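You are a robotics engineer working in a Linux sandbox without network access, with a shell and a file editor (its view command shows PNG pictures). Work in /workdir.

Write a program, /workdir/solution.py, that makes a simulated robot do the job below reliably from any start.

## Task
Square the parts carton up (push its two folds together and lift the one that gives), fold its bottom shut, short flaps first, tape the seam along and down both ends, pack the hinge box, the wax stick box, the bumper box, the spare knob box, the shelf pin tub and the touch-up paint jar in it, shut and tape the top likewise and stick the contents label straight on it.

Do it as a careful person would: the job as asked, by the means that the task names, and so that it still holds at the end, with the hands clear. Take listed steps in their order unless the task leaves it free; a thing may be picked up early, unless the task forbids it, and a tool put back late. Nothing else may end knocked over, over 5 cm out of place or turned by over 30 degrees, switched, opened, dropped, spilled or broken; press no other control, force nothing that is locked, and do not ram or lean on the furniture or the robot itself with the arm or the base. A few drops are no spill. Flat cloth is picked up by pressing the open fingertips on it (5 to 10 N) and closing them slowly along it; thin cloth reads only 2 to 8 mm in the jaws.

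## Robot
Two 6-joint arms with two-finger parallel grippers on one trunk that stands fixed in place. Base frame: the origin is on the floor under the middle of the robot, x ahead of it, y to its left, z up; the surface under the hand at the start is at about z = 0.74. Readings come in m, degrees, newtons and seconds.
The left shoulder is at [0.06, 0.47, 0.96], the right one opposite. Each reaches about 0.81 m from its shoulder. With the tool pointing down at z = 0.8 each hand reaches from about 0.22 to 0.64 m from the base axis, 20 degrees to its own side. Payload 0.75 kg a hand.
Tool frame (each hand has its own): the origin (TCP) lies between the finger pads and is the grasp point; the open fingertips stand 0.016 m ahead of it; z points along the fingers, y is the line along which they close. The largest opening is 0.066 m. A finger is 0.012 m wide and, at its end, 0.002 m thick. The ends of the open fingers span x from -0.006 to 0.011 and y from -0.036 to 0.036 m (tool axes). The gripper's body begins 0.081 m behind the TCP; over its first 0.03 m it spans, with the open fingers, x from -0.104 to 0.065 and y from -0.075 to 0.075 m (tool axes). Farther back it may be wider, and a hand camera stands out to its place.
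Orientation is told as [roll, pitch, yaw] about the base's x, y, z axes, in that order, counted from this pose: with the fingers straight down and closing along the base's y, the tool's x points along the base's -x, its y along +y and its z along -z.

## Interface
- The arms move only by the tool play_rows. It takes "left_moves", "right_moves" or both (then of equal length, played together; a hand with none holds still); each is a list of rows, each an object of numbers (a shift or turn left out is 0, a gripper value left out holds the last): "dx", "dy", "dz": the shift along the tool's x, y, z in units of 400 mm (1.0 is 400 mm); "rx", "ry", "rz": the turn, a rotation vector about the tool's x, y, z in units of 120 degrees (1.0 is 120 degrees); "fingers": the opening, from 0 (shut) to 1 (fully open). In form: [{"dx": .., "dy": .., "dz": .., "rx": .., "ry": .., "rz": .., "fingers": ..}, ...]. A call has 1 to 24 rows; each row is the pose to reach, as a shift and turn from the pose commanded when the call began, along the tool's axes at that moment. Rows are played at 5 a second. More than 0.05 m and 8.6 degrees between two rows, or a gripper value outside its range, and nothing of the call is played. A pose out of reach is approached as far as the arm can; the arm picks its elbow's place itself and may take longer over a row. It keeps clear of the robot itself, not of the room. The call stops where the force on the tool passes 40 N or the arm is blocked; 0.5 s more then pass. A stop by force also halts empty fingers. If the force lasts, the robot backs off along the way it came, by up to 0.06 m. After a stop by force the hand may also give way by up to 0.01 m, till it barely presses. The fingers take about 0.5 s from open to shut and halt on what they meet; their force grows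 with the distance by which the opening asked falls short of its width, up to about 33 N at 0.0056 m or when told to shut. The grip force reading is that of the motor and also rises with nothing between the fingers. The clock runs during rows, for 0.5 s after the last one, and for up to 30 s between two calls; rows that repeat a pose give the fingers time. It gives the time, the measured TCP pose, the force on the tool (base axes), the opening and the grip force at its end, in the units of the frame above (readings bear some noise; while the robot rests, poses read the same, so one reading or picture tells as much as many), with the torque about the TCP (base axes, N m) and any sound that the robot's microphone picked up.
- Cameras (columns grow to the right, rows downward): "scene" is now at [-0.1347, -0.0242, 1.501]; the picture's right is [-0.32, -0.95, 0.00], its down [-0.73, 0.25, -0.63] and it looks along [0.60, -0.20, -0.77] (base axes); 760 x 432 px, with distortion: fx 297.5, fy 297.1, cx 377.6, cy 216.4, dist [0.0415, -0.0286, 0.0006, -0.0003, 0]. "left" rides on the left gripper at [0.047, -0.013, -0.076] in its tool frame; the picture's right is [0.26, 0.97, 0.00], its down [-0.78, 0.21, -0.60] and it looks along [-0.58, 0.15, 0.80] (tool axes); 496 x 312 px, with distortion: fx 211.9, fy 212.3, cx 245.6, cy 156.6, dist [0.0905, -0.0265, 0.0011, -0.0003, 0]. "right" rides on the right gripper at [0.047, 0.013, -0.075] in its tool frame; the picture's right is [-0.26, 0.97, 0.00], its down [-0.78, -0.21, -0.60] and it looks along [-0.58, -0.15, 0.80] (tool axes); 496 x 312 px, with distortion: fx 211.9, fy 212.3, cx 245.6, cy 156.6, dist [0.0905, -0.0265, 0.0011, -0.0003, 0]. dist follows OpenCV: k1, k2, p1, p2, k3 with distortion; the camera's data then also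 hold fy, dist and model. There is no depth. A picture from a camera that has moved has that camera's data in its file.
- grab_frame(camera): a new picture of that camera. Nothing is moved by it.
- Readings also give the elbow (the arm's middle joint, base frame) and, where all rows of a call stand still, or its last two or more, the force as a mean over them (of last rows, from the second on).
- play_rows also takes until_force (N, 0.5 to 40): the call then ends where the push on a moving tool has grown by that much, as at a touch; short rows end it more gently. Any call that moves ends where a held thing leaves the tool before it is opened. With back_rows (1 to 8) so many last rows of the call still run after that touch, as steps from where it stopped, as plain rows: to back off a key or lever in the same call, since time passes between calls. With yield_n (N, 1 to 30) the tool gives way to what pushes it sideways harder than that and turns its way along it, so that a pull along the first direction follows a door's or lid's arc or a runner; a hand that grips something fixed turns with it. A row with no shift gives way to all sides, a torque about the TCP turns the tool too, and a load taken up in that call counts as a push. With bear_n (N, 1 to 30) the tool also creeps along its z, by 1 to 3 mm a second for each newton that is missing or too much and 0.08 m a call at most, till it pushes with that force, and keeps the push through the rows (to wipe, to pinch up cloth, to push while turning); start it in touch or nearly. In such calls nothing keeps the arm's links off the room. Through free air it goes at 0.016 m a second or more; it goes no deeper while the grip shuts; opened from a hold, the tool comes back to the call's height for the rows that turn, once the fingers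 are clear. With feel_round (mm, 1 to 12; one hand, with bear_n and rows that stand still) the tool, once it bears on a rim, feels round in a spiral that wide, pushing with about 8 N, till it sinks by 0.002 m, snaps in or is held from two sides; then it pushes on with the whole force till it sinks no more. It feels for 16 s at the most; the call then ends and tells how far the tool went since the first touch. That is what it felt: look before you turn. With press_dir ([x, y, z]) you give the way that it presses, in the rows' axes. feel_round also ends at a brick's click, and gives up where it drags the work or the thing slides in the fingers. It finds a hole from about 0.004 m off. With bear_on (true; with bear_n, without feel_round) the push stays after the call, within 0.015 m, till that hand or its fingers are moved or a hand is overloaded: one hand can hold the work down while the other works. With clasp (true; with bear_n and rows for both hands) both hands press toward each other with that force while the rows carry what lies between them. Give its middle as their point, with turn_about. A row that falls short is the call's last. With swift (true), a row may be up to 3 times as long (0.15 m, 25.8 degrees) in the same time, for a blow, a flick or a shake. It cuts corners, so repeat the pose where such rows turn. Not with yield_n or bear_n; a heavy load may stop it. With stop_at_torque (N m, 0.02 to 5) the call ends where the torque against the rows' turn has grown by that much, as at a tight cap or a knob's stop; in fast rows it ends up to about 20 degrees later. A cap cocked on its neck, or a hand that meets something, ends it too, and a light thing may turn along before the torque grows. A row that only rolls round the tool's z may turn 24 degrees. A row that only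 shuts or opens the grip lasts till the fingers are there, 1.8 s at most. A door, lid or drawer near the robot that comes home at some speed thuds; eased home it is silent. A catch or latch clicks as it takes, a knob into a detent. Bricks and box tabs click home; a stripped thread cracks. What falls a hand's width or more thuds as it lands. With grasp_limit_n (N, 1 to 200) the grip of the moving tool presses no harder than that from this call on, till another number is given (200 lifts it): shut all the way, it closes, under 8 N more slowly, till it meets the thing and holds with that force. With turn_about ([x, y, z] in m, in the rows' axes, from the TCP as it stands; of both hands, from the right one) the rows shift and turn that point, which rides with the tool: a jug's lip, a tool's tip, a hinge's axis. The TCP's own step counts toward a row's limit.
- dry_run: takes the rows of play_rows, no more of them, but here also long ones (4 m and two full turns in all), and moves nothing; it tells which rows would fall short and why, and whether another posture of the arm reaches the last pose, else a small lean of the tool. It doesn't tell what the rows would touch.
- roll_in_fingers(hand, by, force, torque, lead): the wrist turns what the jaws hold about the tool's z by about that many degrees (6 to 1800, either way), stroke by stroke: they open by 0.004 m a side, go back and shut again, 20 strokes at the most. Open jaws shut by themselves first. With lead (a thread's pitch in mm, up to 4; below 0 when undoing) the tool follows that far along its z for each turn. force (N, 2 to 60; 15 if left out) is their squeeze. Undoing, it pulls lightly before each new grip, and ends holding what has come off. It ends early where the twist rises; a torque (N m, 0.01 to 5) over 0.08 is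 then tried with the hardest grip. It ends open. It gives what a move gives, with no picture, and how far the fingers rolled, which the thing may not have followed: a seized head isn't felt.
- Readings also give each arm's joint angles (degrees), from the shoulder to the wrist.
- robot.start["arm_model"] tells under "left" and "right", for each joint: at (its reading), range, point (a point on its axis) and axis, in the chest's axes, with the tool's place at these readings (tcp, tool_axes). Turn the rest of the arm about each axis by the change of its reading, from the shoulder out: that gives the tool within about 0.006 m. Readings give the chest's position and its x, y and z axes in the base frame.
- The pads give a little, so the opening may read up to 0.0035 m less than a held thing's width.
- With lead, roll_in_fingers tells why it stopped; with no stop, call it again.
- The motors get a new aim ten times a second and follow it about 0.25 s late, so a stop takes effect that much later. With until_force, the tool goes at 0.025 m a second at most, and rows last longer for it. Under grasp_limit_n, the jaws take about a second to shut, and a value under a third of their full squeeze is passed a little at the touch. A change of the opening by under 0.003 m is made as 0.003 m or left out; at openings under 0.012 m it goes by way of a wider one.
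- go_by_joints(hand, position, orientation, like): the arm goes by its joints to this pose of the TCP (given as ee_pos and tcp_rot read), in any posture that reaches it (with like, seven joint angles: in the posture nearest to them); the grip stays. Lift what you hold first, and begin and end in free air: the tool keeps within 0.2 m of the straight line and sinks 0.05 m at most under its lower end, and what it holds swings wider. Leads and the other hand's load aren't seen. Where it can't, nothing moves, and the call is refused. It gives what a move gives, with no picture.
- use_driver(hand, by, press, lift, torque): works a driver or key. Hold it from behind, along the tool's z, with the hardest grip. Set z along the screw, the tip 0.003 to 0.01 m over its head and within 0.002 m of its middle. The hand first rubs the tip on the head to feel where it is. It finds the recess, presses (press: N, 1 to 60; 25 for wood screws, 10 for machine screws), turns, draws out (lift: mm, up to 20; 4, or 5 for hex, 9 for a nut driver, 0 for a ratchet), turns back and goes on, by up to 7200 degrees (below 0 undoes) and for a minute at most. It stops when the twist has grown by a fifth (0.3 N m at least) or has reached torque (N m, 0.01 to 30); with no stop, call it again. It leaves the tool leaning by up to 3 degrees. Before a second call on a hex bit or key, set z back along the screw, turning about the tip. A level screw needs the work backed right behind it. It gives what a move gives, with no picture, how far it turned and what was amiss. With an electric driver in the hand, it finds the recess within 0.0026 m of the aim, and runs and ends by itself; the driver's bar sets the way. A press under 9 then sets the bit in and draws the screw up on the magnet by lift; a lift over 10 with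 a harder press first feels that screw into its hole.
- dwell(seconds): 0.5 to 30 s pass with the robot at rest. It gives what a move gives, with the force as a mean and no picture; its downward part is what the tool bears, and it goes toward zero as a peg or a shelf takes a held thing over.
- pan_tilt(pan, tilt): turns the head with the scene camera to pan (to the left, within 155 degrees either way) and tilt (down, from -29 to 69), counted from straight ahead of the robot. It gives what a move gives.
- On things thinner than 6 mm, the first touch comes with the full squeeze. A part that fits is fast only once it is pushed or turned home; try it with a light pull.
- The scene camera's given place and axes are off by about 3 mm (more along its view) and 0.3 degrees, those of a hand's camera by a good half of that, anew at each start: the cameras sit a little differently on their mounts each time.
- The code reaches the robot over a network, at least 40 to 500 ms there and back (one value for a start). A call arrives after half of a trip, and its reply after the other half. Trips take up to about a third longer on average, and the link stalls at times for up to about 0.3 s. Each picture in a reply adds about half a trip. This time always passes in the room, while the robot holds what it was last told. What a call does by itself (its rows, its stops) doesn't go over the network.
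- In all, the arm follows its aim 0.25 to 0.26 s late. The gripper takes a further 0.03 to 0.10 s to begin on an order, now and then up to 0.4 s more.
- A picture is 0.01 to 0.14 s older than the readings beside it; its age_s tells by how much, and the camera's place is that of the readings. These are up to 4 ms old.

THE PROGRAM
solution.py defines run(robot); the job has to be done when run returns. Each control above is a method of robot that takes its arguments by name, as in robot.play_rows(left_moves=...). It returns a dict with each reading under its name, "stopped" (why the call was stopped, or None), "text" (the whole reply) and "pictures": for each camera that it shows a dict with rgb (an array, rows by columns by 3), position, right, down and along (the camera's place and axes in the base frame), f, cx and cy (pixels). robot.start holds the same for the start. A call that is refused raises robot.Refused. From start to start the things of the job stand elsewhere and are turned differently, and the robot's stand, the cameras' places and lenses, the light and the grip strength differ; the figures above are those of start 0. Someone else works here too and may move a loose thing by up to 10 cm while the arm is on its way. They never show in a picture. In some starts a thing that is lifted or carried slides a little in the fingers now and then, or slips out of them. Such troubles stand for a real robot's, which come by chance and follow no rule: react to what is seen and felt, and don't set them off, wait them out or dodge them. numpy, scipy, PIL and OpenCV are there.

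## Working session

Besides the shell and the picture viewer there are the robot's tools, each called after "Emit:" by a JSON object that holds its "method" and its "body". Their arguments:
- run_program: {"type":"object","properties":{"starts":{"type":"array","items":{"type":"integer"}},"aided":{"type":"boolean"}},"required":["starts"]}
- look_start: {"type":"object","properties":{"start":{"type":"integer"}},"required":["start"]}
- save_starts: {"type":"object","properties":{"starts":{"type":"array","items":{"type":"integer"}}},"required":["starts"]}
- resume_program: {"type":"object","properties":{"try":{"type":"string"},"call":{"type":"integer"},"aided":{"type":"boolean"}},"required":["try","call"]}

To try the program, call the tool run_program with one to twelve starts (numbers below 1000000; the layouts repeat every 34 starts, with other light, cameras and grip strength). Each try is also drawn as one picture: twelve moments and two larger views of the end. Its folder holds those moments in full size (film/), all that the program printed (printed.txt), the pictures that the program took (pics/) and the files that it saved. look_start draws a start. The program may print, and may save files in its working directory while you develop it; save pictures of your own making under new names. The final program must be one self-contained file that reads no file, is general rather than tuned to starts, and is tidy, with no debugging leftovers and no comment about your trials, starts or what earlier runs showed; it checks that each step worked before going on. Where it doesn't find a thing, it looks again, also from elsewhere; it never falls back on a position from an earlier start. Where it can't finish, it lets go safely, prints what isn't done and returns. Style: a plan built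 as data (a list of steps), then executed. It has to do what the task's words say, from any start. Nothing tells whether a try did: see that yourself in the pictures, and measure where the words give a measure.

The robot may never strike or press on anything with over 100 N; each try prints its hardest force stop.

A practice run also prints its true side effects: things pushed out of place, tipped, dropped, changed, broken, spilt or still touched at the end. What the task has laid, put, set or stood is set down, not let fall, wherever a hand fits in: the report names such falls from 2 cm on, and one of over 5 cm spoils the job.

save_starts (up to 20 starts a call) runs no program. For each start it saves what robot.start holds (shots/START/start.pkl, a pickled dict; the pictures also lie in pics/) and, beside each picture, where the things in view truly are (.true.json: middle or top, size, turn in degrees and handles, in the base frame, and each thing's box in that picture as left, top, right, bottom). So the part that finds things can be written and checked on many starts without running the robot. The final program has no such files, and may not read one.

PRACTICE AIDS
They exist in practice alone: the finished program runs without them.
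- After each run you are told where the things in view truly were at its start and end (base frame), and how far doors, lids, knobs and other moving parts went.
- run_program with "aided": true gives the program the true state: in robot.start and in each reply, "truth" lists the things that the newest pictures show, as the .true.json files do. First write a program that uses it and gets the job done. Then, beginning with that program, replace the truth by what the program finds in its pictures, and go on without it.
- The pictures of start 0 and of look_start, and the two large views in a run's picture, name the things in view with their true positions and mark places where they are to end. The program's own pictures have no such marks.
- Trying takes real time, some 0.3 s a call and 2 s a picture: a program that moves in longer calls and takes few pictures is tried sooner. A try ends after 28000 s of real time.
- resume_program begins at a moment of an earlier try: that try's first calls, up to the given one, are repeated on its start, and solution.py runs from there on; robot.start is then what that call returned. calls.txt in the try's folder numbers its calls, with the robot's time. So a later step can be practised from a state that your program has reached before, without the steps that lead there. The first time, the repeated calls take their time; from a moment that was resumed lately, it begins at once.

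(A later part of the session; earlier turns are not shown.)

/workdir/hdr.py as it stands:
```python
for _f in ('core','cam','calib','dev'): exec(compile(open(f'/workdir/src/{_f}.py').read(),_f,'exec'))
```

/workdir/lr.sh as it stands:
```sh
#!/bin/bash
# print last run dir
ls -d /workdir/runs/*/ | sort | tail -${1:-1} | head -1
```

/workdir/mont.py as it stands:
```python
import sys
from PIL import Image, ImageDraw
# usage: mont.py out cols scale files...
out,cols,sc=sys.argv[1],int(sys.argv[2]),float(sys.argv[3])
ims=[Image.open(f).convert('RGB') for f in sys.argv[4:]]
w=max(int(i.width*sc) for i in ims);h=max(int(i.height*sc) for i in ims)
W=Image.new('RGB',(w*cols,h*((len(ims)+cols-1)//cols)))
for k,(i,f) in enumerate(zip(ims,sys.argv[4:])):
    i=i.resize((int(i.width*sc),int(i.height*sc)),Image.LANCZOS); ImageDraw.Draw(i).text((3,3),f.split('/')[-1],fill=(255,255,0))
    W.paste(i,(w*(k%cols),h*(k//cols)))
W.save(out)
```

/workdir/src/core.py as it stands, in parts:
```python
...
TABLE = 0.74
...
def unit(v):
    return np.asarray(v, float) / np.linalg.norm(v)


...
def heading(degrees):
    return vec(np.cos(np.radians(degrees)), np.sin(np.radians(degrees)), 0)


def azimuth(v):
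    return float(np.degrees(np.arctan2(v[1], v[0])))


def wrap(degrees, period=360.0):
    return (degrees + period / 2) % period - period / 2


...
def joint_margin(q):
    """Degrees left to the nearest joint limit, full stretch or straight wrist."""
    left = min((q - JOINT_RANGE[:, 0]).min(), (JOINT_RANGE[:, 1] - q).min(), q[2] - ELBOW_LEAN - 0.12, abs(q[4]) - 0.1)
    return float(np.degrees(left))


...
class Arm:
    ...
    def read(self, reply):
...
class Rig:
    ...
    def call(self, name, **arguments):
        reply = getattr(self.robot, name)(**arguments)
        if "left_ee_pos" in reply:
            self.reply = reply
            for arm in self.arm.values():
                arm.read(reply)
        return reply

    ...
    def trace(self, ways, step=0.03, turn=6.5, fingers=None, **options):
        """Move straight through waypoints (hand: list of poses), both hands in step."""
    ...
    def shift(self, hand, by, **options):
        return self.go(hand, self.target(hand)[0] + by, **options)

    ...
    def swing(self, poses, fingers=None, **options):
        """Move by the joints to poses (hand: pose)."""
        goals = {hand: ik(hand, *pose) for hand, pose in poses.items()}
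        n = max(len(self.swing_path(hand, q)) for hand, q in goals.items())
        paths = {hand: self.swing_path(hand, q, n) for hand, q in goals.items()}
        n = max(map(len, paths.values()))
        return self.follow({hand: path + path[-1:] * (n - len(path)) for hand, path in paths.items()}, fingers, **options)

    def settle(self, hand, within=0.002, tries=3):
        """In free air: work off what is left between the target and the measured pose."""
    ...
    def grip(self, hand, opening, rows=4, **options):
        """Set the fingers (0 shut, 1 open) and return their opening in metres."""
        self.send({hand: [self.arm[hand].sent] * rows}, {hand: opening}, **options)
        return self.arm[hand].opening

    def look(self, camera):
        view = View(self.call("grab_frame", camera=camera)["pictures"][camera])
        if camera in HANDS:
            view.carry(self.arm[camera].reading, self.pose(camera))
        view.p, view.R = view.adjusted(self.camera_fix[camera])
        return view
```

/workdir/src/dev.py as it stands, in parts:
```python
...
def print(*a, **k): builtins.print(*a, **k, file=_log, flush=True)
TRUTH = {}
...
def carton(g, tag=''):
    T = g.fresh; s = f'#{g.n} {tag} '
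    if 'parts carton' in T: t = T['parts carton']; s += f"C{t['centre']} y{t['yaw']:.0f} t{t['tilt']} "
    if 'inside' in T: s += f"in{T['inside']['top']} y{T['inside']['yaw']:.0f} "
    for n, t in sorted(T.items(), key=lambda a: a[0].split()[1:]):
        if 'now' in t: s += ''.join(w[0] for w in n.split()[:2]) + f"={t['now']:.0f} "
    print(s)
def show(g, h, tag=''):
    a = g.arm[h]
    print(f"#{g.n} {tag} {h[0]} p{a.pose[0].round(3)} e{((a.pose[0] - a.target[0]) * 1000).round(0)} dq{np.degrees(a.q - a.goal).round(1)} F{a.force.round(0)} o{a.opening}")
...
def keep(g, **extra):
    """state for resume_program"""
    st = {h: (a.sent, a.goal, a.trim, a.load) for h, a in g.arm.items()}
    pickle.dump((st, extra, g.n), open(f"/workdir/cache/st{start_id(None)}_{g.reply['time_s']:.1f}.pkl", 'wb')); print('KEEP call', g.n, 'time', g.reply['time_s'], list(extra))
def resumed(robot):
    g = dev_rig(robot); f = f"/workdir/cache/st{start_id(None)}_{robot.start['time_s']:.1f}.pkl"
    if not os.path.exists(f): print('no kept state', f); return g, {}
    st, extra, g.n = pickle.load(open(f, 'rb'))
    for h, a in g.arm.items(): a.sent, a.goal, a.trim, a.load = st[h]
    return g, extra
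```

```bash
cd /workdir && cat src/cam.py src/calib.py src/dev.py tools.py mock.py
```

```text
# ---------------------------------------------------------------- cameras

class View:
    """A picture with its camera model."""

    def __init__(self, picture):
        self.rgb = np.ascontiguousarray(picture["rgb"])
        self.height, self.width = self.rgb.shape[:2]
        self.p = np.array(picture["position"], float)
        u, _, vt = np.linalg.svd(np.column_stack([picture["right"], picture["down"], picture["along"]]))
        self.R = u @ vt
        self.f = vec(picture["f"], picture.get("fy", picture["f"]))
        self.centre = vec(picture["cx"], picture["cy"])
        self.dist = np.array(picture.get("dist", np.zeros(5)), float)

    def carry(self, old, new):
        """Move the camera with its hand from one tool pose to another."""
        R = new[1] @ old[1].T
        self.p, self.R = new[0] + R @ (self.p - old[0]), R @ self.R

    def adjusted(self, fix):
        """The camera pose after a small shift (mm) and turn (degrees) on its mount."""
        return self.p + self.R @ fix[:3] / 1000, self.R @ turned(fix[3:])

    def _distort(self, x, y):
        k1, k2, p1, p2, k3 = self.dist
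        r = np.minimum(x * x + y * y, 2.6)
        g = 1 + r * (k1 + r * (k2 + r * k3))
        return np.stack([x * g + 2 * p1 * x * y + p2 * (r + 2 * x * x),
                         y * g + p1 * (r + 2 * y * y) + 2 * p2 * x * y], -1)

    def project(self, points):
        c = (np.asarray(points, float) - self.p) @ self.R
        depth = np.maximum(c[..., 2], 1e-3)
        x, y = np.clip(c[..., 0] / depth, -4, 4), np.clip(c[..., 1] / depth, -4, 4)
        return np.where(c[..., 2:] > 0.01, self._distort(x, y) * self.f + self.centre, -1000.0)

    def local_rays(self, pixels):
        wanted = (np.asarray(pixels, float) - self.centre) / self.f
        n = wanted.copy()
        for _ in range(10):
            n = n + wanted - self._distort(n[..., 0], n[..., 1])
        return np.concatenate([n, np.ones_like(n[..., :1])], -1)

    def rays(self, pixels):
        return self.local_rays(pixels) @ self.R.T

    def on_plane(self, pixels, z):
        d = self.rays(pixels)
        return self.p + d * ((z - self.p[2]) / d[..., 2:])

    def shows(self, pixels, margin=2):
        return np.all((pixels > margin) & (pixels < vec(self.width, self.height) - 1 - margin), -1)

    def sample(self, image, pixels):
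        shape = pixels.shape[:-1]
        grid = np.clip(pixels, -10, 3000).astype(np.float32).reshape(shape[0], -1, 2)
        return cv2.remap(image, grid[..., 0], grid[..., 1], cv2.INTER_LINEAR).reshape(shape + image.shape[2:])

    def top_view(self, image, xs, ys, z=TABLE):
        """The image laid on a level plane; rows follow xs, columns ys."""
        x, y = np.meshgrid(xs, ys, indexing="ij")
        return self.sample(image, self.project(np.stack([x, y, np.full_like(x, z)], -1)))


# ---------------------------------------------------------------- calibration on the taped rectangle

MARK = vec(0.328, 0.438)


def blueness(view):
    rgb = view.rgb.astype(np.float32) + 6
    return cv2.GaussianBlur(np.log(rgb[..., 2] / rgb[..., 0]), (0, 0), 0.6)


def find_mark(view):
    """Middle of the blue rectangle on the bench, from a picture that shows most of it."""
    xs, ys = np.arange(0.0, 0.95, 0.003), np.arange(-0.9, 0.25, 0.003)
    top = view.top_view(blueness(view), xs, ys)
    half = np.round(MARK / 0.006).astype(int)
    template = np.zeros(2 * half + 1, np.float32)
    template[[0, -1], :] = template[:, [0, -1]] = 1
    ridges = [np.clip(np.minimum(top - np.roll(top, 6, axis), top - np.roll(top, -6, axis)), 0, 0.8) for axis in (0, 1)]
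    score = cv2.filter2D(np.maximum(*ridges), -1, template / template.sum())
    i, j = np.unravel_index(score.argmax(), score.shape)
    if score[i, j] < 0.15:
        raise Trouble("the marked work place is not in view")
    return vec(xs[i], ys[j])


def tape_sightings(view, mark, reach):
    """Rays to the middle line of the rectangle's tape, each with the outward normal of its side."""
    across = np.arange(-reach - 0.014, reach + 0.014, 0.0005)
    blue, bright = blueness(view), view.rgb.astype(np.float32).sum(2)
    rays, normals = [], []
    for normal, along in ((X, Y), (-X, Y), (Y, X), (-Y, X)):
        middle = np.r_[mark, TABLE] + normal * np.r_[MARK / 2, 0]
        points = middle + np.linspace(-0.46, 0.46, 26)[:, None] * along * np.r_[MARK, 0]
        pixels = view.project(points[:, None] + across[:, None] * normal)
        for point, b, light, seen in zip(points, view.sample(blue, pixels), view.sample(bright, pixels), view.shows(pixels)):
            if seen.sum() < 44:
                continue
            peak = np.argmax(np.where(seen & (light > 150), b, -9))
            base = np.percentile(b[seen], 25)
            level = (b[peak] + base) / 2
            low = high = peak
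            while low > 0 and b[low] > level:
                low -= 1
            while high < len(b) - 1 and b[high] > level:
                high += 1
            if b[peak] - base < 0.7 or low < 6 or high > len(b) - 7 or not seen[[low - 6, high + 6]].all():
                continue
            if max(b[low - 6], b[high + 6]) > base + 0.4:
                continue
            start = across[low] + 0.0005 * (level - b[low]) / (b[low + 1] - b[low])
            end = across[high] - 0.0005 * (level - b[high]) / (b[high - 1] - b[high])
            if 0.008 < end - start < 0.018:
                rays.append(view.local_rays(view.project(point + normal * (start + end) / 2)))
                normals.append(normal[:2])
    return np.reshape(rays, (-1, 3)), np.reshape(normals, (-1, 2))


def tape_misfit(pose, f, mark, rays, normals):
    """Distances in pixels between the sightings and the rectangle."""
    d = rays @ pose[1].T
    t = (TABLE - pose[0][2]) / d[:, 2]
    off = ((pose[0][:2] + d[:, :2] * t[:, None] - mark) * normals).sum(1) - np.abs(normals) @ MARK / 2
    return off / t * f / np.hypot(1, (d[:, :2] * normals).sum(1) / d[:, 2])


def fit_calibration(shots, mark):
    """Joint offsets, camera mount errors and the rectangle's middle that explain the shots (camera, view, joints)."""
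    slot = {"left": 0, "right": 6, "scene": 12}
    spread = np.r_[[1.0, 1.0, 1.0, 3.0, 3.0, 3.0] * 2, [2.0] * 3, [0.15] * 3, [2.0] * 3, [0.15] * 3,
                   [3.0] * 3, [0.3] * 3, 30, 30]
    given = [(view.p, view.R) for _, view, _ in shots]

    def place(x, k):
        camera, view, q = shots[k]
        view.p, view.R = given[k]
        if camera in HANDS:
            view.carry(fk(camera, q), fk(camera, q + np.radians(x[slot[camera]:][:6])))
        view.p, view.R = view.adjusted(x[12 + slot[camera]:][:6])
        return view

    def misfit(x, seen):
        parts = []
        for k in range(len(shots)):
            view = place(x, k)
            parts.append(tape_misfit((view.p, view.R), view.f[0], mark + x[30:] / 1000, *seen[k]))
        return np.concatenate(parts + [0.6 * x / spread])

    x = np.zeros(32)
    for reach, scale in ((0.06, 6.0), (0.03, 2.0), (0.012, 0.6), (0.008, 0.4)):
        seen = [tape_sightings(place(x, k), mark + x[30:] / 1000, reach) for k in range(len(shots))]
        x = least_squares(misfit, x, args=(seen,), loss="cauchy", f_scale=scale, x_scale=spread, max_nfev=25).x
    good = np.split(np.abs(misfit(x, seen)[:-32]) < 0.8, np.cumsum([len(s[0]) for s in seen])[:-1])
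    for (_, view, _), pose in zip(shots, given):
        view.p, view.R = pose
    return {"offset": {hand: np.radians(x[slot[hand]:][:6]) for hand in HANDS},
            "fix": {camera: x[12 + slot[camera]:][:6] for camera in slot},
            "mark": mark + x[30:] / 1000,
            "support": {camera: sum(g.sum() > 12 for g, shot in zip(good, shots) if shot[0] == camera) for camera in slot}}


REST = {"left": (vec(0.30, 0.42, 1.05), DOWN), "right": (vec(0.26, -0.66, 1.10), DOWN)}
CALIBRATION_POSES = {
    "left": [((0.51, 0.0, 0.95), (-40, 50, 80)), ((0.28, -0.09, 0.95), (-50, 60, 90)), ((0.32, 0.09, 0.95), (-180, 70, -90)),
             ((0.29, -0.12, 0.95), (-10, 20, 110)), ((0.36, -0.05, 0.98), (-130, 20, -110)),
             ((0.33, -0.03, 0.97), (-80, 40, -110)), ((0.28, -0.11, 0.96), (-100, 70, -110))],
    "right": [((0.27, -0.59, 0.96), (130, 70, 40)), ((0.49, -0.56, 0.96), (90, 40, 30)), ((0.28, -0.26, 0.96), (170, 80, 110)),
              ((0.29, -0.57, 1.03), (60, 40, 110)), ((0.29, -0.44, 1.0), (-50, 40, -100)),
              ((0.51, -0.16, 0.96), (-20, 90, 60)), ((0.46, -0.28, 0.97), (110, 40, -120))]}


def calibrate(rig):
    """Find the joint offsets and camera mounts from views of the rectangle; returns its middle."""
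    rig.swing(REST, {"left": 1, "right": 1})
    rig.call("pan_tilt", pan=-20, tilt=52)
    shots = [("scene", rig.look("scene"), None)]
    mark = find_mark(shots[0][1])
    for hand in HANDS:
        for p, angles in CALIBRATION_POSES[hand]:
            rig.swing({hand: (vec(*p), aim(*angles))})
            rig.call("dwell", seconds=0.5)
            shots.append((hand, rig.look(hand), rig.arm[hand].q))
        rig.swing({hand: REST[hand]})
    return fit_calibration(shots, mark)


def use_calibration(rig, fit):
    rig.camera_fix = fit["fix"]
    for hand, arm in rig.arm.items():
        arm.goal = arm.goal + fit["offset"][hand] - arm.offset
        arm.offset = fit["offset"][hand]
import builtins, pickle, os, json, glob, time
np.set_printoptions(precision=4, suppress=True, linewidth=170)
_log = open('log.txt', 'w')
def print(*a, **k): builtins.print(*a, **k, file=_log, flush=True)
TRUTH = {}
_call = Rig.call
def _dev_call(self, name, **kw):
    self.n = getattr(self, 'n', 0) + 1
    r = _call(self, name, **kw)
    self.fresh = {t['name'].replace('parts carton ', ''): t for t in r.get('truth', []) or []}
    TRUTH.update(self.fresh)
    if 'left_ee_pos' in r:
        odd = [l for l in r["text"].split("\n") if not l.startswith(("time_s", "left_", "right_", "chest", "head", "left joints", "right joints", "truth", "stops so far"))]
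        if odd: print("   >>", self.n, [o[:150] for o in odd])
    return r
Rig.call = _dev_call
def carton(g, tag=''):
    T = g.fresh; s = f'#{g.n} {tag} '
    if 'parts carton' in T: t = T['parts carton']; s += f"C{t['centre']} y{t['yaw']:.0f} t{t['tilt']} "
    if 'inside' in T: s += f"in{T['inside']['top']} y{T['inside']['yaw']:.0f} "
    for n, t in sorted(T.items(), key=lambda a: a[0].split()[1:]):
        if 'now' in t: s += ''.join(w[0] for w in n.split()[:2]) + f"={t['now']:.0f} "
    print(s)
def show(g, h, tag=''):
    a = g.arm[h]
    print(f"#{g.n} {tag} {h[0]} p{a.pose[0].round(3)} e{((a.pose[0] - a.target[0]) * 1000).round(0)} dq{np.degrees(a.q - a.goal).round(1)} F{a.force.round(0)} o{a.opening}")
def start_id(robot):
    return int(os.getcwd().split('start')[-1].split('_')[0]) if 'start' in os.getcwd() else int(os.environ.get('START', 0))
def dev_rig(robot):
    g = Rig(robot); g.n = 0
    g.fresh = {t['name'].replace('parts carton ', ''): t for t in robot.start.get('truth', [])}; TRUTH.update(g.fresh)
    f = f'/workdir/cache/cal{start_id(robot)}.pkl'
    if os.path.exists(f): fit = pickle.load(open(f, 'rb'))
    else:
        fit = calibrate(g); pickle.dump(fit, open(f, 'wb')); print({k: v for k, v in fit.items() if k != 'offset'}, {h: np.degrees(v).round(2) for h, v in fit['offset'].items()})
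    use_calibration(g, fit); g.mark = fit['mark']
    return g
def keep(g, **extra):
    """state for resume_program"""
    st = {h: (a.sent, a.goal, a.trim, a.load) for h, a in g.arm.items()}
    pickle.dump((st, extra, g.n), open(f"/workdir/cache/st{start_id(None)}_{g.reply['time_s']:.1f}.pkl", 'wb')); print('KEEP call', g.n, 'time', g.reply['time_s'], list(extra))
def resumed(robot):
    g = dev_rig(robot); f = f"/workdir/cache/st{start_id(None)}_{robot.start['time_s']:.1f}.pkl"
    if not os.path.exists(f): print('no kept state', f); return g, {}
    st, extra, g.n = pickle.load(open(f, 'rb'))
    for h, a in g.arm.items(): a.sent, a.goal, a.trim, a.load = st[h]
    return g, extra
import pickle,json,glob,sys,os
from PIL import Image
for _f in ('core','cam'): exec(open(f'/workdir/src/{_f}.py').read())
def loadpic(f):
    d=json.load(open(f.replace('.png','.json'))); d['rgb']=np.array(Image.open(f).convert('RGB')); return d
def truth0(s): return {t['name']:t for c in('left','right','scene') for t in json.load(open(f'/workdir/shots/{s}/pics/000_{c}.true.json'))['things']}
def save(im,f='/tmp/a.png'): Image.fromarray(np.ascontiguousarray(im)).save(f)
def lastrun(k=1): return sorted(glob.glob('/workdir/runs/*/'))[-k]
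np.set_printoptions(precision=4,suppress=True,linewidth=170)
def joints_of(h,r): return np.radians(np.delete(r[h+'_joint angles'],2))*([-1,1,1,-1,1,-1] if h=='left' else 1)
"""kinematic dry check of solution.py: python3 mock.py [start]"""
import sys,pickle,json,os,runpy,copy,glob
exec(open('/workdir/src/core.py').read())
class Mock:
    class Refused(Exception): pass
    def __init__(s,n):
        s.start=pickle.load(open(f'/workdir/shots/{n}/start.pkl','rb'))
        s.start['truth']=[t for c in('scene','left','right') for t in json.load(open(f'/workdir/shots/{n}/pics/000_{c}.true.json'))['things']]
        s.start['truth'].append({'name': 'red tape gun', 'centre': [0.494, -0.681, 0.769], 'yaw': 10.0, 'tilt': 0,'handles': [[0.405, -0.714, 0.769]]})
        s.r=dict(s.start); A={h:Arm(h,s.r) for h in HANDS}; s.P={h:A[h].reading for h in A}; s.Q={h:A[h].angles for h in A}; s.n=0
    def play_rows(s,**k):
        s.n+=1
        for h in SHOULDER:
            p0,R0=s.P[h]
            for row in k.get(h+'_moves',[]):
                p=p0+R0@vec(*[row.get(a,0) for a in('dx','dy','dz')])*.4;R=R0@turned(vec(*[row.get(a,0) for a in('rx','ry','rz')])*120)
                q=ik(h,p,R,s.Q[h])
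                if (q<JOINT_RANGE[:,0]).any() or (q>JOINT_RANGE[:,1]).any() or np.abs(q-s.Q[h]).max()>0.6: print('MOCK: bad row call',s.n,h,p,np.degrees(q).round())
                s.P[h]=p,R;s.Q[h]=q
            q=np.degrees(s.Q[h]); 
            if h=='left': q[[0,3,5]]*=-1
            s.r[h+'_ee_pos']=s.P[h][0];s.r[h+'_tcp_rot']=Rotation.from_matrix(s.P[h][1]@DOWN.T).as_euler('xyz',degrees=True);s.r[h+'_joint angles']=np.insert(q,2,0)
        s.r['text']='time_s';s.r['time_s']=-1.0; return dict(s.r)
    def __getattr__(s,n):
        def f(**k): s.n+=1; return dict(s.r)
        return f
os.makedirs('/tmp/mock',exist_ok=True);os.chdir('/tmp/mock');n=int(sys.argv[1]) if len(sys.argv)>1 else 0;os.environ['START']=str(n)
runpy.run_path('/workdir/solution.py')['run'](Mock(n));print('mock ok')
```

```bash
cd /workdir && ls runs/ runs/009_start0 runs/009_start0/film runs/009_start0/pics && cat shots/0/pics/000_scene.true.json | python3 -c "
import json,sys
for t in json.load(sys.stdin)['things']: print(t)" && ls start0 start0/pics pics
```

```text
runs/:
002_start0
003_start0
004_start0
005_start0
006_start0
007_start0
008_start0
008_start13
008_start4
009_start0

runs/009_start0:
calls.txt
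film
film.png
log.txt
pics
printed.txt
solution.py

runs/009_start0/film:
00_0s.png
01_6s.png
02_24s.png
03_37s.png
04_49s.png
05_67s.png
06_78s.png
07_99s.png
08_111s.png
09_123s.png
10_151s.png
11_153s.png

runs/009_start0/pics:
000_left.json
000_left.png
000_right.json
000_right.png
000_scene.json
000_scene.png
001_scene.json
001_scene.png
107_scene.json
107_scene.png
{'name': 'hinge box', 'centre': [0.308, 0.049, 0.76], 'size': [0.078, 0.044, 0.04], 'yaw': 97.0, 'tilt': 0, 'foot_top_z': [0.74, 0.78], 'box': [282, 261, 317, 292]}
{'name': 'parts carton inside', 'top': [0.425, -0.26, 0.828], 'size': [0.228, 0.158], 'yaw': -90.0}
{'name': 'wax stick box', 'centre': [0.345, -0.045, 0.751], 'size': [0.075, 0.032, 0.022], 'yaw': -89.0, 'tilt': 0, 'foot_top_z': [0.74, 0.762], 'box': [317, 248, 345, 267]}
{'name': 'bumper box', 'centre': [0.424, 0.112, 0.75], 'size': [0.062, 0.04, 0.02], 'yaw': 159.0, 'tilt': 0, 'foot_top_z': [0.74, 0.76], 'box': [262, 240, 283, 262]}
{'name': 'spare knob box', 'centre': [0.42, -0.045, 0.76], 'size': [0.046, 0.042, 0.04], 'yaw': -89.0, 'tilt': 0, 'foot_top_z': [0.74, 0.78], 'box': [315, 225, 335, 246]}
{'name': 'shelf pin tub', 'centre': [0.502, 0.003, 0.757], 'size': [0.041, 0.041, 0.034], 'yaw': 146.0, 'tilt': 0, 'foot_top_z': [0.74, 0.774], 'box': [297, 212, 313, 228]}
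{'name': 'touch-up paint jar', 'centre': [0.414, 0.019, 0.761], 'size': [0.041, 0.041, 0.042], 'yaw': -159.0, 'tilt': 0, 'foot_top_z': [0.74, 0.782], 'box': [296, 234, 313, 252]}
{'name': 'contents label', 'centre': [0.59, 0.005, 0.815], 'size': [0.076, 0.114, 0.0], 'yaw': -90.0, 'tilt': 0, 'foot_top_z': [0.814, 0.816], 'box': [283, 183, 308, 205]}
{'name': 'parts carton front bottom flap', 'centre': [0.376, -0.26, 0.742], 'handles': [[0.341, -0.221, 0.742]], 'moves': 'turns', 'axis': [0.0, 1.0, 0.0], 'pivot': [0.419, -0.26, 0.742], 'now': 0.0, 'shut_open': [90.0, 0.0], 'box': [357, 217, 435, 253]}
{'name': 'parts carton left bottom flap', 'centre': [0.38, -0.225, 0.749], 'handles': [[0.345, -0.252, 0.75]], 'moves': 'turns', 'axis': [0.0, -1.0, 0.03], 'pivot': [0.423, -0.225, 0.749], 'now': 0.0, 'shut_open': [90.0, 0.0], 'box': [356, 216, 415, 252]}
{'name': 'parts carton back bottom flap', 'centre': [0.376, -0.43, 0.752], 'handles': [[0.341, -0.469, 0.752]], 'moves': 'turns', 'axis': [0.0, -1.0, 0.0], 'pivot': [0.419, -0.43, 0.752], 'now': 0.0, 'shut_open': [90.0, 0.0], 'box': [406, 199, 484, 237]}
{'name': 'parts carton left wall', 'centre': [0.47, -0.225, 0.749], 'moves': 'turns', 'axis': [-1.0, 0.0, 0.0], 'pivot': [0.47, -0.31, 0.75], 'now': 2.0, 'shut_open': [90.0, 0.0], 'box': [347, 196, 406, 230]}
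{'name': 'parts carton back wall', 'centre': [0.47, -0.43, 0.752], 'moves': 'turns', 'axis': [-1.0, 0.0, 0.0], 'pivot': [0.47, -0.55, 0.75], 'now': 178.0, 'shut_open': [90.0, 0.0], 'box': [395, 179, 472, 216]}
{'name': 'parts carton left top flap', 'centre': [0.56, -0.225, 0.749], 'handles': [[0.595, -0.225, 0.749]], 'moves': 'turns', 'axis': [0.0, 1.0, -0.03], 'pivot': [0.517, -0.225, 0.749], 'now': 0.0, 'shut_open': [90.0, 0.0], 'box': [342, 179, 394, 208]}
{'name': 'parts carton front top flap', 'centre': [0.564, -0.26, 0.742], 'handles': [[0.599, -0.26, 0.742]], 'moves': 'turns', 'axis': [0.0, -1.0, 0.0], 'pivot': [0.521, -0.26, 0.742], 'now': 0.0, 'shut_open': [90.0, 0.0], 'box': [342, 180, 395, 204]}
{'name': 'parts carton back top flap', 'centre': [0.564, -0.43, 0.752], 'handles': [[0.599, -0.43, 0.752]], 'moves': 'turns', 'axis': [0.0, 1.0, 0.0], 'pivot': [0.521, -0.43, 0.752], 'now': 0.0, 'shut_open': [90.0, 0.0], 'box': [388, 164, 456, 194]}
pics:

start0:
pics

start0/pics:
000_left.json
000_left.png
000_right.json
000_right.png
000_scene.json
000_scene.png
```

View /workdir/start0/pics/000_scene.png

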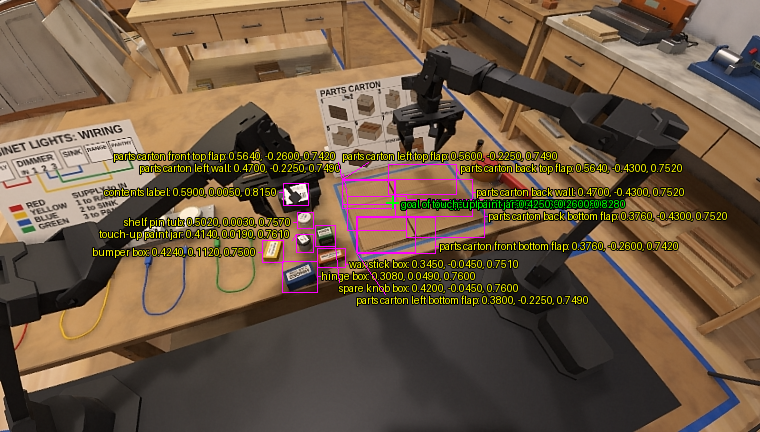

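View /workdir/runs/009_start0/pics/107_scene.png

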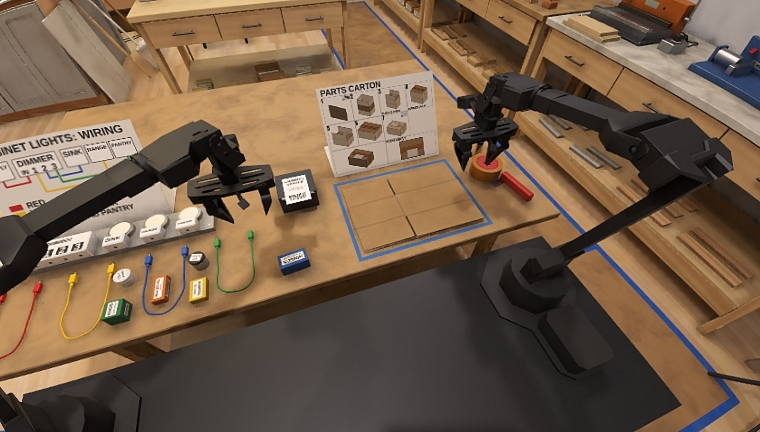

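View /workdir/runs/009_start0/film/11_153s.png

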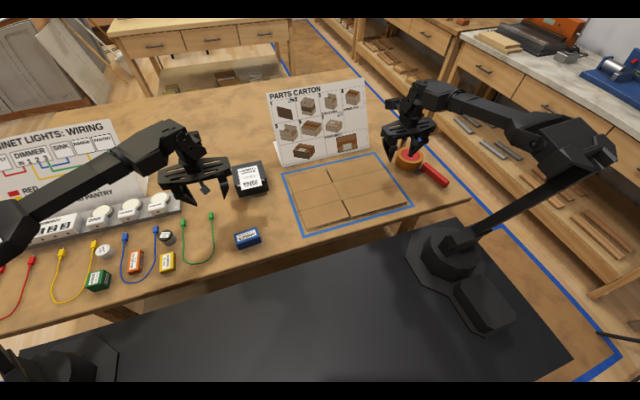

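```bash
cd /workdir && cat >> src/dev.py <<'E'
def flat_frame():
    """A = middle of left fold on the table, u = along walls to the right fold, a = toward the top flaps"""
    f = TRUTH['front bottom flap']; t = TRUTH['front top flap']
    pb, pt = np.array(f['pivot']), np.array(t['pivot']); a = unit(pt - pb); u = np.cross(a, Z)
    m = (pb + pt) / 2; m[2] = TABLE
    return m - 0.12 * u, u, a
def devpick(g, h, n, s):
    t=TRUTH[n]; c=np.array(t['centre']); c[2]=max(c[2],0.759)
    az=azimuth(c-SHOULDER[h]); yaw=az+wrap(t['yaw']-az,180) if 'box' in n else az
    for tilt in range(0,50,5):
        R=rot(np.cross(heading(az),Z),tilt)@rot(Z,yaw)@DOWN
        try:
            if min(joint_margin(ik(h,c+d*Z,R)) for d in (0,0.08))>8: break
        except Trouble: pass
    g.swing({h:(c+0.08*Z,R)},{h:1}); g.settle(h); g.go(h,c,step=0.015); g.settle(h)
    print(n, g.grip(h,0)); g.go(h,c+0.08*Z)
    R2=rot(Z,-yaw if 'box' in n else -az)@R; p=vec(*s,c[2])
    g.swing({h:(p+0.08*Z,R2)}); g.settle(h); g.go(h,p,step=0.015); g.grip(h,1); g.go(h,p+0.08*Z); print(TRUTH[n]['centre'])
E
cat hdr.py - > solution.py <<'E'
def run(robot):
    g,_=resumed(robot); g.look('scene'); L,Rr='left','right'
    devpick(g,L,'hinge box',(0.42,0.22))
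    g.swing({L:(vec(0.35,0.2,1.0),DOWN)})
    A,u,a=flat_frame(); print(A,u,a)
    p=A+0.19*u+Z*0.012
    g.swing({Rr:(p+0.08*Z,aim(90,80))},{Rr:1}); g.settle(Rr)
    g.go(Rr,p+0.02*Z,step=0.015); g.settle(Rr); g.go(Rr,p+0.006*Z,step=0.005); show(g,Rr,'press'); carton(g)
    g.shift(Rr,vec(-0.08,0.17,0),step=0.015); show(g,Rr,'dragged'); carton(g); g.shift(Rr,0.08*Z)
    g.look('scene'); A,u,a=flat_frame(); print(A,u,a); carton(g)
    g.call('dwell',seconds=0.5); keep(g)
    C=A+0.41*u; az=azimuth(u)
    PL=A-0.018*u+0.016*Z; PR=C+0.018*u+0.016*Z
    RL=aim(az,45); RR=aim(az+180,50)
    g.swing({L:(PL-0.02*u+0.06*Z,RL),Rr:(PR+0.02*u+0.06*Z,RR)},{L:1,Rr:1}); g.settle(L); g.settle(Rr)
    g.trace({L:[(PL-0.02*u,RL)],Rr:[(PR+0.02*u,RR)]},step=0.01); show(g,L); show(g,Rr); carton(g)
    g.trace({L:[(PL+0.008*u,RL)],Rr:[(PR-0.008*u,RR)]},step=0.005); show(g,L); show(g,Rr); carton(g); g.look('scene'); g.look(Rr); g.look(L)
    B=A+0.24*u
    for th in (5,10,20,30,45,60,75,90):
        c=B+0.17*(np.cos(np.radians(th))*u+np.sin(np.radians(th))*Z)
        g.go(Rr,c+(PR-C)-0.014*u,step=0.008); show(g,L,th); show(g,Rr); carton(g); print(flat_frame()[0], TRUTH['front bottom flap']['pivot'])
        if th in (20,60,90): g.look('scene')
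    g.call('dwell',seconds=0.5); keep(g)
    g.shift(Rr,0.06*u,step=0.008); carton(g,'released'); g.call('dwell',seconds=3); carton(g); g.look('scene')
E
```

```text
(no output)
```

Emit:
{"method": "resume_program", "body": {"try": "009_start0", "call": 85, "aided": true}}

```text
start 0: the program crashed; ended at 178 s after 14 calls; force stops 2, the hardest at 46 N; side effects: none; picture: runs/010_start0/film.png
truly, at the start (base frame, m): hinge box middle [0.308, 0.049, 0.76], turned 97.0 degrees; parts carton inside top [0.425, -0.26, 0.828], turned -90.0 degrees; wax stick box middle [0.345, -0.045, 0.751], turned -89.0 degrees; bumper box middle [0.424, 0.112, 0.75], turned 159.0 degrees; spare knob box middle [0.42, -0.045, 0.76], turned -89.0 degrees; shelf pin tub middle [0.502, 0.003, 0.757], turned 146.0 degrees; touch-up paint jar middle [0.414, 0.019, 0.761], turned -159.0 degrees; contents label middle [0.59, 0.005, 0.815], turned -90.0 degrees; parts carton front bottom flap middle [0.376, -0.26, 0.742], turned to 0.0 degrees (shut 90.0, open 0.0); parts carton left bottom flap middle [0.38, -0.225, 0.749], turned to 0.0 degrees (shut 90.0, open 0.0); parts carton back bottom flap middle [0.376, -0.43, 0.752], turned to 0.0 degrees (shut 90.0, open 0.0); parts carton left wall middle [0.47, -0.225, 0.749], turned to 2.0 degrees (shut 90.0, open 0.0); parts carton back wall middle [0.47, -0.43, 0.752], turned to 178.0 degrees (shut 90.0, open 0.0); parts carton left top flap middle [0.56, -0.225, 0.749], turned to 0.0 degrees (shut 90.0, open 0.0); parts carton front top flap middle [0.564, -0.26, 0.742], turned to 0.0 degrees (shut 90.0, open 0.0); parts carton back top flap middle [0.564, -0.43, 0.752], turned to 0.0 degrees (shut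 90.0, open 0.0)
truly, at the end (base frame, m): hinge box middle [0.417, 0.22, 0.76], turned -179.0 degrees; parts carton inside top [0.425, -0.26, 0.828], turned -90.0 degrees; wax stick box middle [0.393, 0.407, 0.751], turned 1.0 degrees; bumper box middle [0.358, 0.311, 0.75], turned -179.0 degrees; spare knob box middle [0.355, 0.499, 0.76], turned 0.0 degrees; shelf pin tub middle [0.456, 0.499, 0.757], turned -165.0 degrees; touch-up paint jar middle [0.446, 0.31, 0.761], turned -106.0 degrees; contents label middle [0.59, 0.005, 0.815], turned -90.0 degrees; parts carton back bottom flap middle [0.376, -0.43, 0.752], turned to 0.0 degrees (shut 90.0, open 0.0); green light lead middle [0.396, 0.22, 0.743]; parts carton back wall middle [0.47, -0.43, 0.752], turned to 178.0 degrees (shut 90.0, open 0.0); green plug middle [0.506, 0.172, 0.747], turned -90.0 degrees; green plug middle [0.506, 0.268, 0.747], turned -90.0 degrees; parts carton front bottom flap middle [0.376, -0.26, 0.742], turned to 0.0 degrees (shut 90.0, open 0.0); parts carton back top flap middle [0.564, -0.43, 0.752], turned to 0.0 degrees (shut 90.0, open 0.0); blue light lead middle [0.396, 0.405, 0.743]
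truly, parts that move: parts carton front bottom flap turns from 90 (shut) to 0 (open) degrees: 0 at the start, 0 to 0 on the way, 0 at the end; parts carton left bottom flap turns from 90 (shut) to 0 (open) degrees: 0 at the start, 0 to 0 on the way, 0 at the end; parts carton back bottom flap turns from 90 (shut) to 0 (open) degrees: 0 at the start, 0 to 0 on the way, 0 at the end; parts carton left wall turns from 90 (shut) to 0 (open) degrees: 2 at the start, 2 to 2 on the way, 2 at the end; parts carton back wall turns from 90 (shut) to 0 (open) degrees: 178 at the start, 178 to 178 on the way, 178 at the end; parts carton left top flap turns from 90 (shut) to 0 (open) degrees: 0 at the start, 0 to 0 on the way, 0 at the end; parts carton front top flap turns from 90 (shut) to 0 (open) degrees: 0 at the start, 0 to 0 on the way, 0 at the end; parts carton back top flap turns from 90 (shut) to 0 (open) degrees: 0 at the start, 0 to 0 on the way, 0 at the end
Traceback (most recent call last):
  File "solution.py", line 6, in run
    A,u,a=flat_frame(); print(A,u,a)
          ~~~~~~~~~~^^
  File "dev", line 50, in flat_frame
KeyError: 'front top flap'
```

```bash
cd /workdir && python3 - <<'E'
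import re
s=open('src/dev.py').read()
a=s.index('def flat_frame'); b=s.index('def devpick')
s=s[:a]+'''def flat_frame():
    """A = middle of left fold on the table, u = along walls to the right fold, a = toward the top flaps"""
    f = TRUTH['front bottom flap']; u = -unit(f['axis']); a = unit(np.cross(Z, u))
    m = np.array(f['pivot']) + 0.051 * a; m[2] = TABLE
    return m - 0.12 * u, u, a
'''+s[b:]
open('src/dev.py','w').write(s)
s=open('solution.py').read()
s=s.replace("g,_=resumed(robot); g.look('scene');","g,_=resumed(robot); g.look('scene'); [print(t) for t in g.fresh.values() if 'carton' in t['name']];")
open('solution.py','w').write(s)
E
python3 mock.py 0 2>&1 | tail -3
```

```text
  File "core", line 299, in trace
  File "core", line 227, in joints_along
<run_path>.OutOfReach: the left arm's joints cannot follow to [ 0.47  -0.102  0.796]
```

Emit:
{"method": "resume_program", "body": {"try": "009_start0", "call": 85, "aided": true}}

```text
start 0: the program ran to its end; ended at 231 s after 48 calls; force stops 3, the hardest at 47 N; side effects: spares label is still touched; picture: runs/011_start0/film.png
truly, at the start (base frame, m): hinge box middle [0.308, 0.049, 0.76], turned 97.0 degrees; parts carton inside top [0.425, -0.26, 0.828], turned -90.0 degrees; wax stick box middle [0.345, -0.045, 0.751], turned -89.0 degrees; bumper box middle [0.424, 0.112, 0.75], turned 159.0 degrees; spare knob box middle [0.42, -0.045, 0.76], turned -89.0 degrees; shelf pin tub middle [0.502, 0.003, 0.757], turned 146.0 degrees; touch-up paint jar middle [0.414, 0.019, 0.761], turned -159.0 degrees; contents label middle [0.59, 0.005, 0.815], turned -90.0 degrees; parts carton front bottom flap middle [0.376, -0.26, 0.742], turned to 0.0 degrees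 (shut 90.0, open 0.0); parts carton left bottom flap middle [0.38, -0.225, 0.749], turned to 0.0 degrees (shut 90.0, open 0.0); parts carton back bottom flap middle [0.376, -0.43, 0.752], turned to 0.0 degrees (shut 90.0, open 0.0); parts carton left wall middle [0.47, -0.225, 0.749], turned to 2.0 degrees (shut 90.0, open 0.0); parts carton back wall middle [0.47, -0.43, 0.752], turned to 178.0 degrees (shut 90.0, open 0.0); parts carton left top flap middle [0.56, -0.225, 0.749], turned to 0.0 degrees (shut 90.0, open 0.0); parts carton front top flap middle [0.564, -0.26, 0.742], turned to 0.0 degrees (shut 90.0, open 0.0); parts carton back top flap middle [0.564, -0.43, 0.752], turned to 0.0 degrees (shut 90.0, open 0.0)
truly, at the end (base frame, m): parts carton middle [0.44, -0.149, 0.742], turned -105.0 degrees; hinge box middle [0.417, 0.221, 0.76], turned -179.0 degrees; parts carton inside top [0.397, -0.138, 0.828], turned -105.0 degrees; wax stick box middle [0.393, 0.407, 0.751], turned 1.0 degrees; bumper box middle [0.358, 0.311, 0.75], turned -179.0 degrees; spare knob box middle [0.355, 0.499, 0.76], turned 0.0 degrees; shelf pin tub middle [0.456, 0.499, 0.757], turned -165.0 degrees; touch-up paint jar middle [0.446, 0.31, 0.761], turned -106.0 degrees; contents label middle [0.59, 0.005, 0.815], turned -90.0 degrees; parts carton left wall middle [0.449, -0.115, 0.749], turned to 2.0 degrees (shut 90.0, open 0.0); parts carton left top flap middle [0.536, -0.138, 0.749], turned to -0.1 degrees (shut 90.0, open 0.0); parts carton left bottom flap middle [0.362, -0.093, 0.749], turned to 0.0 degrees (shut 90.0, open 0.0); label feeder middle [0.616, 0.005, 0.777], turned -90.0 degrees; parts carton front top flap middle [0.531, -0.173, 0.742], turned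 to 0.2 degrees (shut 90.0, open 0.0); parts carton front bottom flap middle [0.349, -0.126, 0.742], turned to 0.1 degrees (shut 90.0, open 0.0); parts carton back wall middle [0.397, -0.314, 0.752], turned to 178.0 degrees (shut 90.0, open 0.0)
truly, parts that move: parts carton front bottom flap turns from 90 (shut) to 0 (open) degrees: 0 at the start, 0 to 0.1 on the way, 0.1 at the end; parts carton left bottom flap turns from 90 (shut) to 0 (open) degrees: 0 at the start, 0 to 0 on the way, 0 at the end; parts carton back bottom flap turns from 90 (shut) to 0 (open) degrees: 0 at the start, 0 to 0 on the way, 0 at the end; parts carton left wall turns from 90 (shut) to 0 (open) degrees: 2 at the start, 2 to 2 on the way, 2 at the end; parts carton back wall turns from 90 (shut) to 0 (open) degrees: 178 at the start, 178 to 178 on the way, 178 at the end; parts carton left top flap turns from 90 (shut) to 0 (open) degrees: 0 at the start, -0.1 to 0 on the way, -0.1 at the end; parts carton front top flap turns from 90 (shut) to 0 (open) degrees: 0 at the start, 0 to 0.2 on the way, 0.2 at the end; parts carton back top flap turns from 90 (shut) to 0 (open) degrees: 0 at the start, 0 to 0 on the way, 0 at the end
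```

```bash
cd /workdir && cut -c1-260 $(./lr.sh)/log.txt; ls $(./lr.sh)/pics | grep png
```

```text
{'name': 'parts carton', 'centre': [0.47, -0.26, 0.742], 'size': [0.24, 0.101, 0.004], 'yaw': -90.0, 'tilt': 0, 'foot_top_z': [0.74, 0.743]}
{'name': 'parts carton inside', 'top': [0.425, -0.26, 0.828], 'size': [0.228, 0.158], 'yaw': -90.0}
{'name': 'parts carton back bottom flap', 'centre': [0.376, -0.43, 0.752], 'handles': [[0.341, -0.469, 0.752]], 'moves': 'turns', 'axis': [0.0, -1.0, 0.0], 'pivot': [0.419, -0.43, 0.752], 'now': 0.0, 'shut_open': [90.0, 0.0]}
{'name': 'parts carton back wall', 'centre': [0.47, -0.43, 0.752], 'moves': 'turns', 'axis': [-1.0, 0.0, 0.0], 'pivot': [0.47, -0.55, 0.75], 'now': 178.0, 'shut_open': [90.0, 0.0]}
{'name': 'parts carton front bottom flap', 'centre': [0.376, -0.26, 0.742], 'handles': [[0.341, -0.221, 0.742]], 'moves': 'turns', 'axis': [0.0, 1.0, 0.0], 'pivot': [0.419, -0.26, 0.742], 'now': 0.0, 'shut_open': [90.0, 0.0]}
{'name': 'parts carton back top flap', 'centre': [0.564, -0.43, 0.752], 'handles': [[0.599, -0.43, 0.752]], 'moves': 'turns', 'axis': [0.0, 1.0, 0.0], 'pivot': [0.521, -0.43, 0.752], 'now': 0.0, 'shut_open': [90.0, 0.0]}
{'name': 'parts carton left bottom flap', 'centre': [0.38, -0.225, 0.749], 'handles': [[0.345, -0.252, 0.75]], 'moves': 'turns', 'axis': [0.0, -1.0, 0.03], 'pivot': [0.423, -0.225, 0.749], 'now': 0.0, 'shut_open': [90.0, 0.0]}
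hinge box 0.0433
[0.417, 0.221, 0.76]
[ 0.47 -0.14  0.74] [-0. -1. -0.] [1. 0. 0.]
#105 press r p[ 0.473 -0.329  0.771] e[ 3.  1. 13.] dq[-0.2 -1.7 -0.1  0.2  1.  -0.2] F[-6. -2. 22.] o0.0659
#105  C[0.472, -0.259, 0.742] y-90 t0 in[0.427, -0.259, 0.828] y-90 fb=0 bb=0 lb=0 ft=0 bt=0 bw=178 lw=2 
   >> 106 ['stopped in row 12 (right hand): the force on the tool passed its limit at 40 N (the readings are from after the stop); the commanded pose is now the m']
#106 dragged r p[ 0.421 -0.202  0.772] e[-0.  0.  0.] dq[0. 0. 0. 0. 0. 0.] F[ 6.  5. -1.] o0.0659
#106  C[0.439, -0.147, 0.742] y-105 t0 in[0.396, -0.136, 0.828] y-105 fb=0 lb=0 bb=0 ft=0 lt=-0 lw=2 bw=178 
[ 0.4703 -0.0335  0.74  ] [-0.2496 -0.9684 -0.    ] [ 0.9684 -0.2496  0.    ]
#108  C[0.44, -0.149, 0.742] y-105 t0 in[0.397, -0.138, 0.828] y-105 fb=0 lb=0 bb=0 ft=0 lt=-0 lw=2 bw=178 
KEEP call 109 time 194.4 []
   >> 114 ['stopped in row 6 (left hand): the force on the tool passed its limit at 47 N (the readings are from after the stop); the commanded pose is now the mea']
#114  l p[ 0.482 -0.002  0.806] e[-0.  0.  0.] dq[0. 0. 0. 0. 0. 0.] F[0. 1. 4.] o0.0648
#114  r p[ 0.355 -0.467  0.774] e[0. 0. 0.] dq[0. 0. 0. 0. 0. 0.] F[ 1. -0. -8.] o0.0659
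#114  C[0.44, -0.149, 0.742] y-105 t0 in[0.397, -0.138, 0.828] y-105 lb=0 bb=0 lt=-0 lw=2 bw=178 
   >> 115 ['stopped in row 13 (left hand): the force on the tool passed its limit at 40 N (the readings are from after the stop); the commanded pose is now the me']
#115  l p[ 0.482 -0.031  0.804] e[-0. -0.  0.] dq[0. 0. 0. 0. 0. 0.] F[ 9. -7.  1.] o0.0622
#115  r p[ 0.363 -0.444  0.763] e[0. 0. 0.] dq[0. 0. 0. 0. 0. 0.] F[-1.  2. -2.] o0.0659
#115  C[0.44, -0.149, 0.742] y-105 t0 in[0.397, -0.138, 0.828] y-105 lb=0 bb=0 lt=-0 bt=0 lw=2 bw=178 
#119 5 l p[ 0.483 -0.03   0.802] e[ 0.  1. -1.] dq[ 0.   0.   0.1  0.1 -0.   0. ] F[ 9. -9. -1.] o0.0592
#119  r p[ 0.365 -0.434  0.771] e[-2. -0.  0.] dq[-0.3 -0.2  0.7  0.9 -0.1 -1. ] F[ 2. -1.  0.] o0.0659
#119  C[0.44, -0.149, 0.742] y-105 t0 in[0.397, -0.138, 0.828] y-105 rb=0 lb=0 rt=-0 lt=-0 rw=2 lw=2 bw=178 
[ 0.4703 -0.0335  0.74  ] [0.391, -0.137, 0.742]
#120 10 l p[ 0.482 -0.03   0.802] e[ 0.  1. -1.] dq[ 0.   0.   0.1  0.1 -0.  -0. ] F[ 8. -7. -0.] o0.0592
#120  r p[ 0.365 -0.433  0.786] e[-2. -1.  0.] dq[-0.4 -0.2  0.5  0.3  0.  -0.8] F[-1.  0. -0.] o0.0659
#120  C[0.44, -0.149, 0.742] y-105 t0 in[0.397, -0.138, 0.828] y-105 rb=0 lb=0 rt=-0 lt=-0 rw=2 lw=2 bw=178 
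[ 0.4703 -0.0335  0.74  ] [0.391, -0.137, 0.742]
#121 20 l p[ 0.482 -0.03   0.802] e[ 0.  1. -1.] dq[ 0.   0.   0.1  0.1 -0.  -0. ] F[ 7. -6.  0.] o0.0592
#121  r p[ 0.368 -0.426  0.813] e[-2. -1. -1.] dq[-0.5 -0.   0.4  0.3  0.  -0.4] F[-0. -0. -3.] o0.0659
#121  C[0.44, -0.149, 0.742] y-105 t0 in[0.397, -0.138, 0.828] y-105 rb=0 lb=0 lt=-0 rt=-0 rw=2 lw=2 bw=178 
[ 0.4703 -0.0335  0.74  ] [0.391, -0.137, 0.742]
#123 30 l p[ 0.482 -0.03   0.802] e[-0.  1. -1.] dq[ 0.  -0.   0.2  0.  -0.   0. ] F[ 6. -6. -0.] o0.0592
#123  r p[ 0.372 -0.412  0.842] e[-1. -0.  1.] dq[-0.1 -0.2  0.2  0.3  0.1 -0.4] F[ 5. -2. -2.] o0.0659
#123  C[0.44, -0.149, 0.742] y-105 t0 in[0.397, -0.138, 0.828] y-105 lb=0 rb=0 lt=-0 lw=2 rw=2 bw=178 
[ 0.4703 -0.0335  0.74  ] [0.391, -0.137, 0.742]
#124 45 l p[ 0.482 -0.03   0.802] e[-0.  1. -1.] dq[ 0.1 -0.   0.2  0.  -0.1  0. ] F[ 5. -4. -0.] o0.0592
#124  r p[ 0.378 -0.387  0.876] e[-2. -1. -1.] dq[-0.2 -0.3  0.5  0.1 -0.3 -0.6] F[-2.  2. -1.] o0.0659
#124  C[0.44, -0.149, 0.742] y-105 t0 in[0.397, -0.138, 0.828] y-105 lb=0 rb=0 lt=-0 lw=2 rw=2 bw=178 
[ 0.4703 -0.0335  0.74  ] [0.391, -0.137, 0.742]
#125 60 l p[ 0.482 -0.029  0.802] e[-0.  1. -1.] dq[ 0.1 -0.   0.3  0.  -0.1  0.1] F[ 4. -4. -0.] o0.0592
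#125  r p[ 0.387 -0.355  0.903] e[-1. -3. -0.] dq[-0.4 -0.4  0.4 -0.2 -0.1 -0. ] F[ 0. -0. -3.] o0.0659
#125  C[0.44, -0.149, 0.742] y-105 t0 in[0.397, -0.138, 0.828] y-105 lb=0 lt=-0 ft=0 lw=2 bw=178 rw=2 
[ 0.4703 -0.0335  0.74  ] [0.391, -0.137, 0.742]
#127 75 l p[ 0.482 -0.029  0.802] e[-0.  1. -1.] dq[ 0.1 -0.1  0.3  0.1 -0.1 -0. ] F[ 4. -4. -0.] o0.0592
#127  r p[ 0.398 -0.315  0.92 ] e[-1. -3. -0.] dq[-0.4 -0.3  0.3 -0.4 -0.  -0.1] F[ 1. -1. -2.] o0.0659
#127  C[0.44, -0.149, 0.742] y-105 t0 in[0.397, -0.138, 0.828] y-105 lb=0 fb=0 lt=-0 ft=0 lw=2 bw=178 
[ 0.4703 -0.0335  0.74  ] [0.391, -0.137, 0.742]
#128 90 l p[ 0.482 -0.029  0.802] e[ 0.  1. -1.] dq[ 0.  -0.1  0.4  0.1 -0.2 -0. ] F[ 3. -3.  0.] o0.0592
#128  r p[ 0.407 -0.272  0.925] e[-2. -2. -1.] dq[-0.1 -0.4  0.6 -0.3 -0.3 -0.1] F[ 2.  2. -1.] o0.0659
#128  C[0.44, -0.149, 0.742] y-105 t0 in[0.397, -0.138, 0.828] y-105 lb=0 fb=0 lt=-0 ft=0 lw=2 bw=178 
[ 0.4703 -0.0335  0.74  ] [0.391, -0.137, 0.742]
KEEP call 130 time 224.5 []
#131 released C[0.44, -0.149, 0.742] y-105 t0 in[0.397, -0.138, 0.828] y-105 lb=0 fb=0 lt=-0 ft=0 lw=2 bw=178 
#132  C[0.44, -0.149, 0.742] y-105 t0 in[0.397, -0.138, 0.828] y-105 lb=0 fb=0 lt=-0 ft=0 lw=2 bw=178 
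111_scene.png
137_scene.png
146_scene.png
147_right.png
148_left.png
152_scene.png
156_scene.png
159_scene.png
163_scene.png
```

```bash
cd /workdir && d=$(./lr.sh) && python3 mont.py /tmp/a.png 2 1 $d/pics/137_scene.png $d/pics/146_scene.png $d/pics/147_right.png $d/pics/148_left.png
```

```text
(no output)
```

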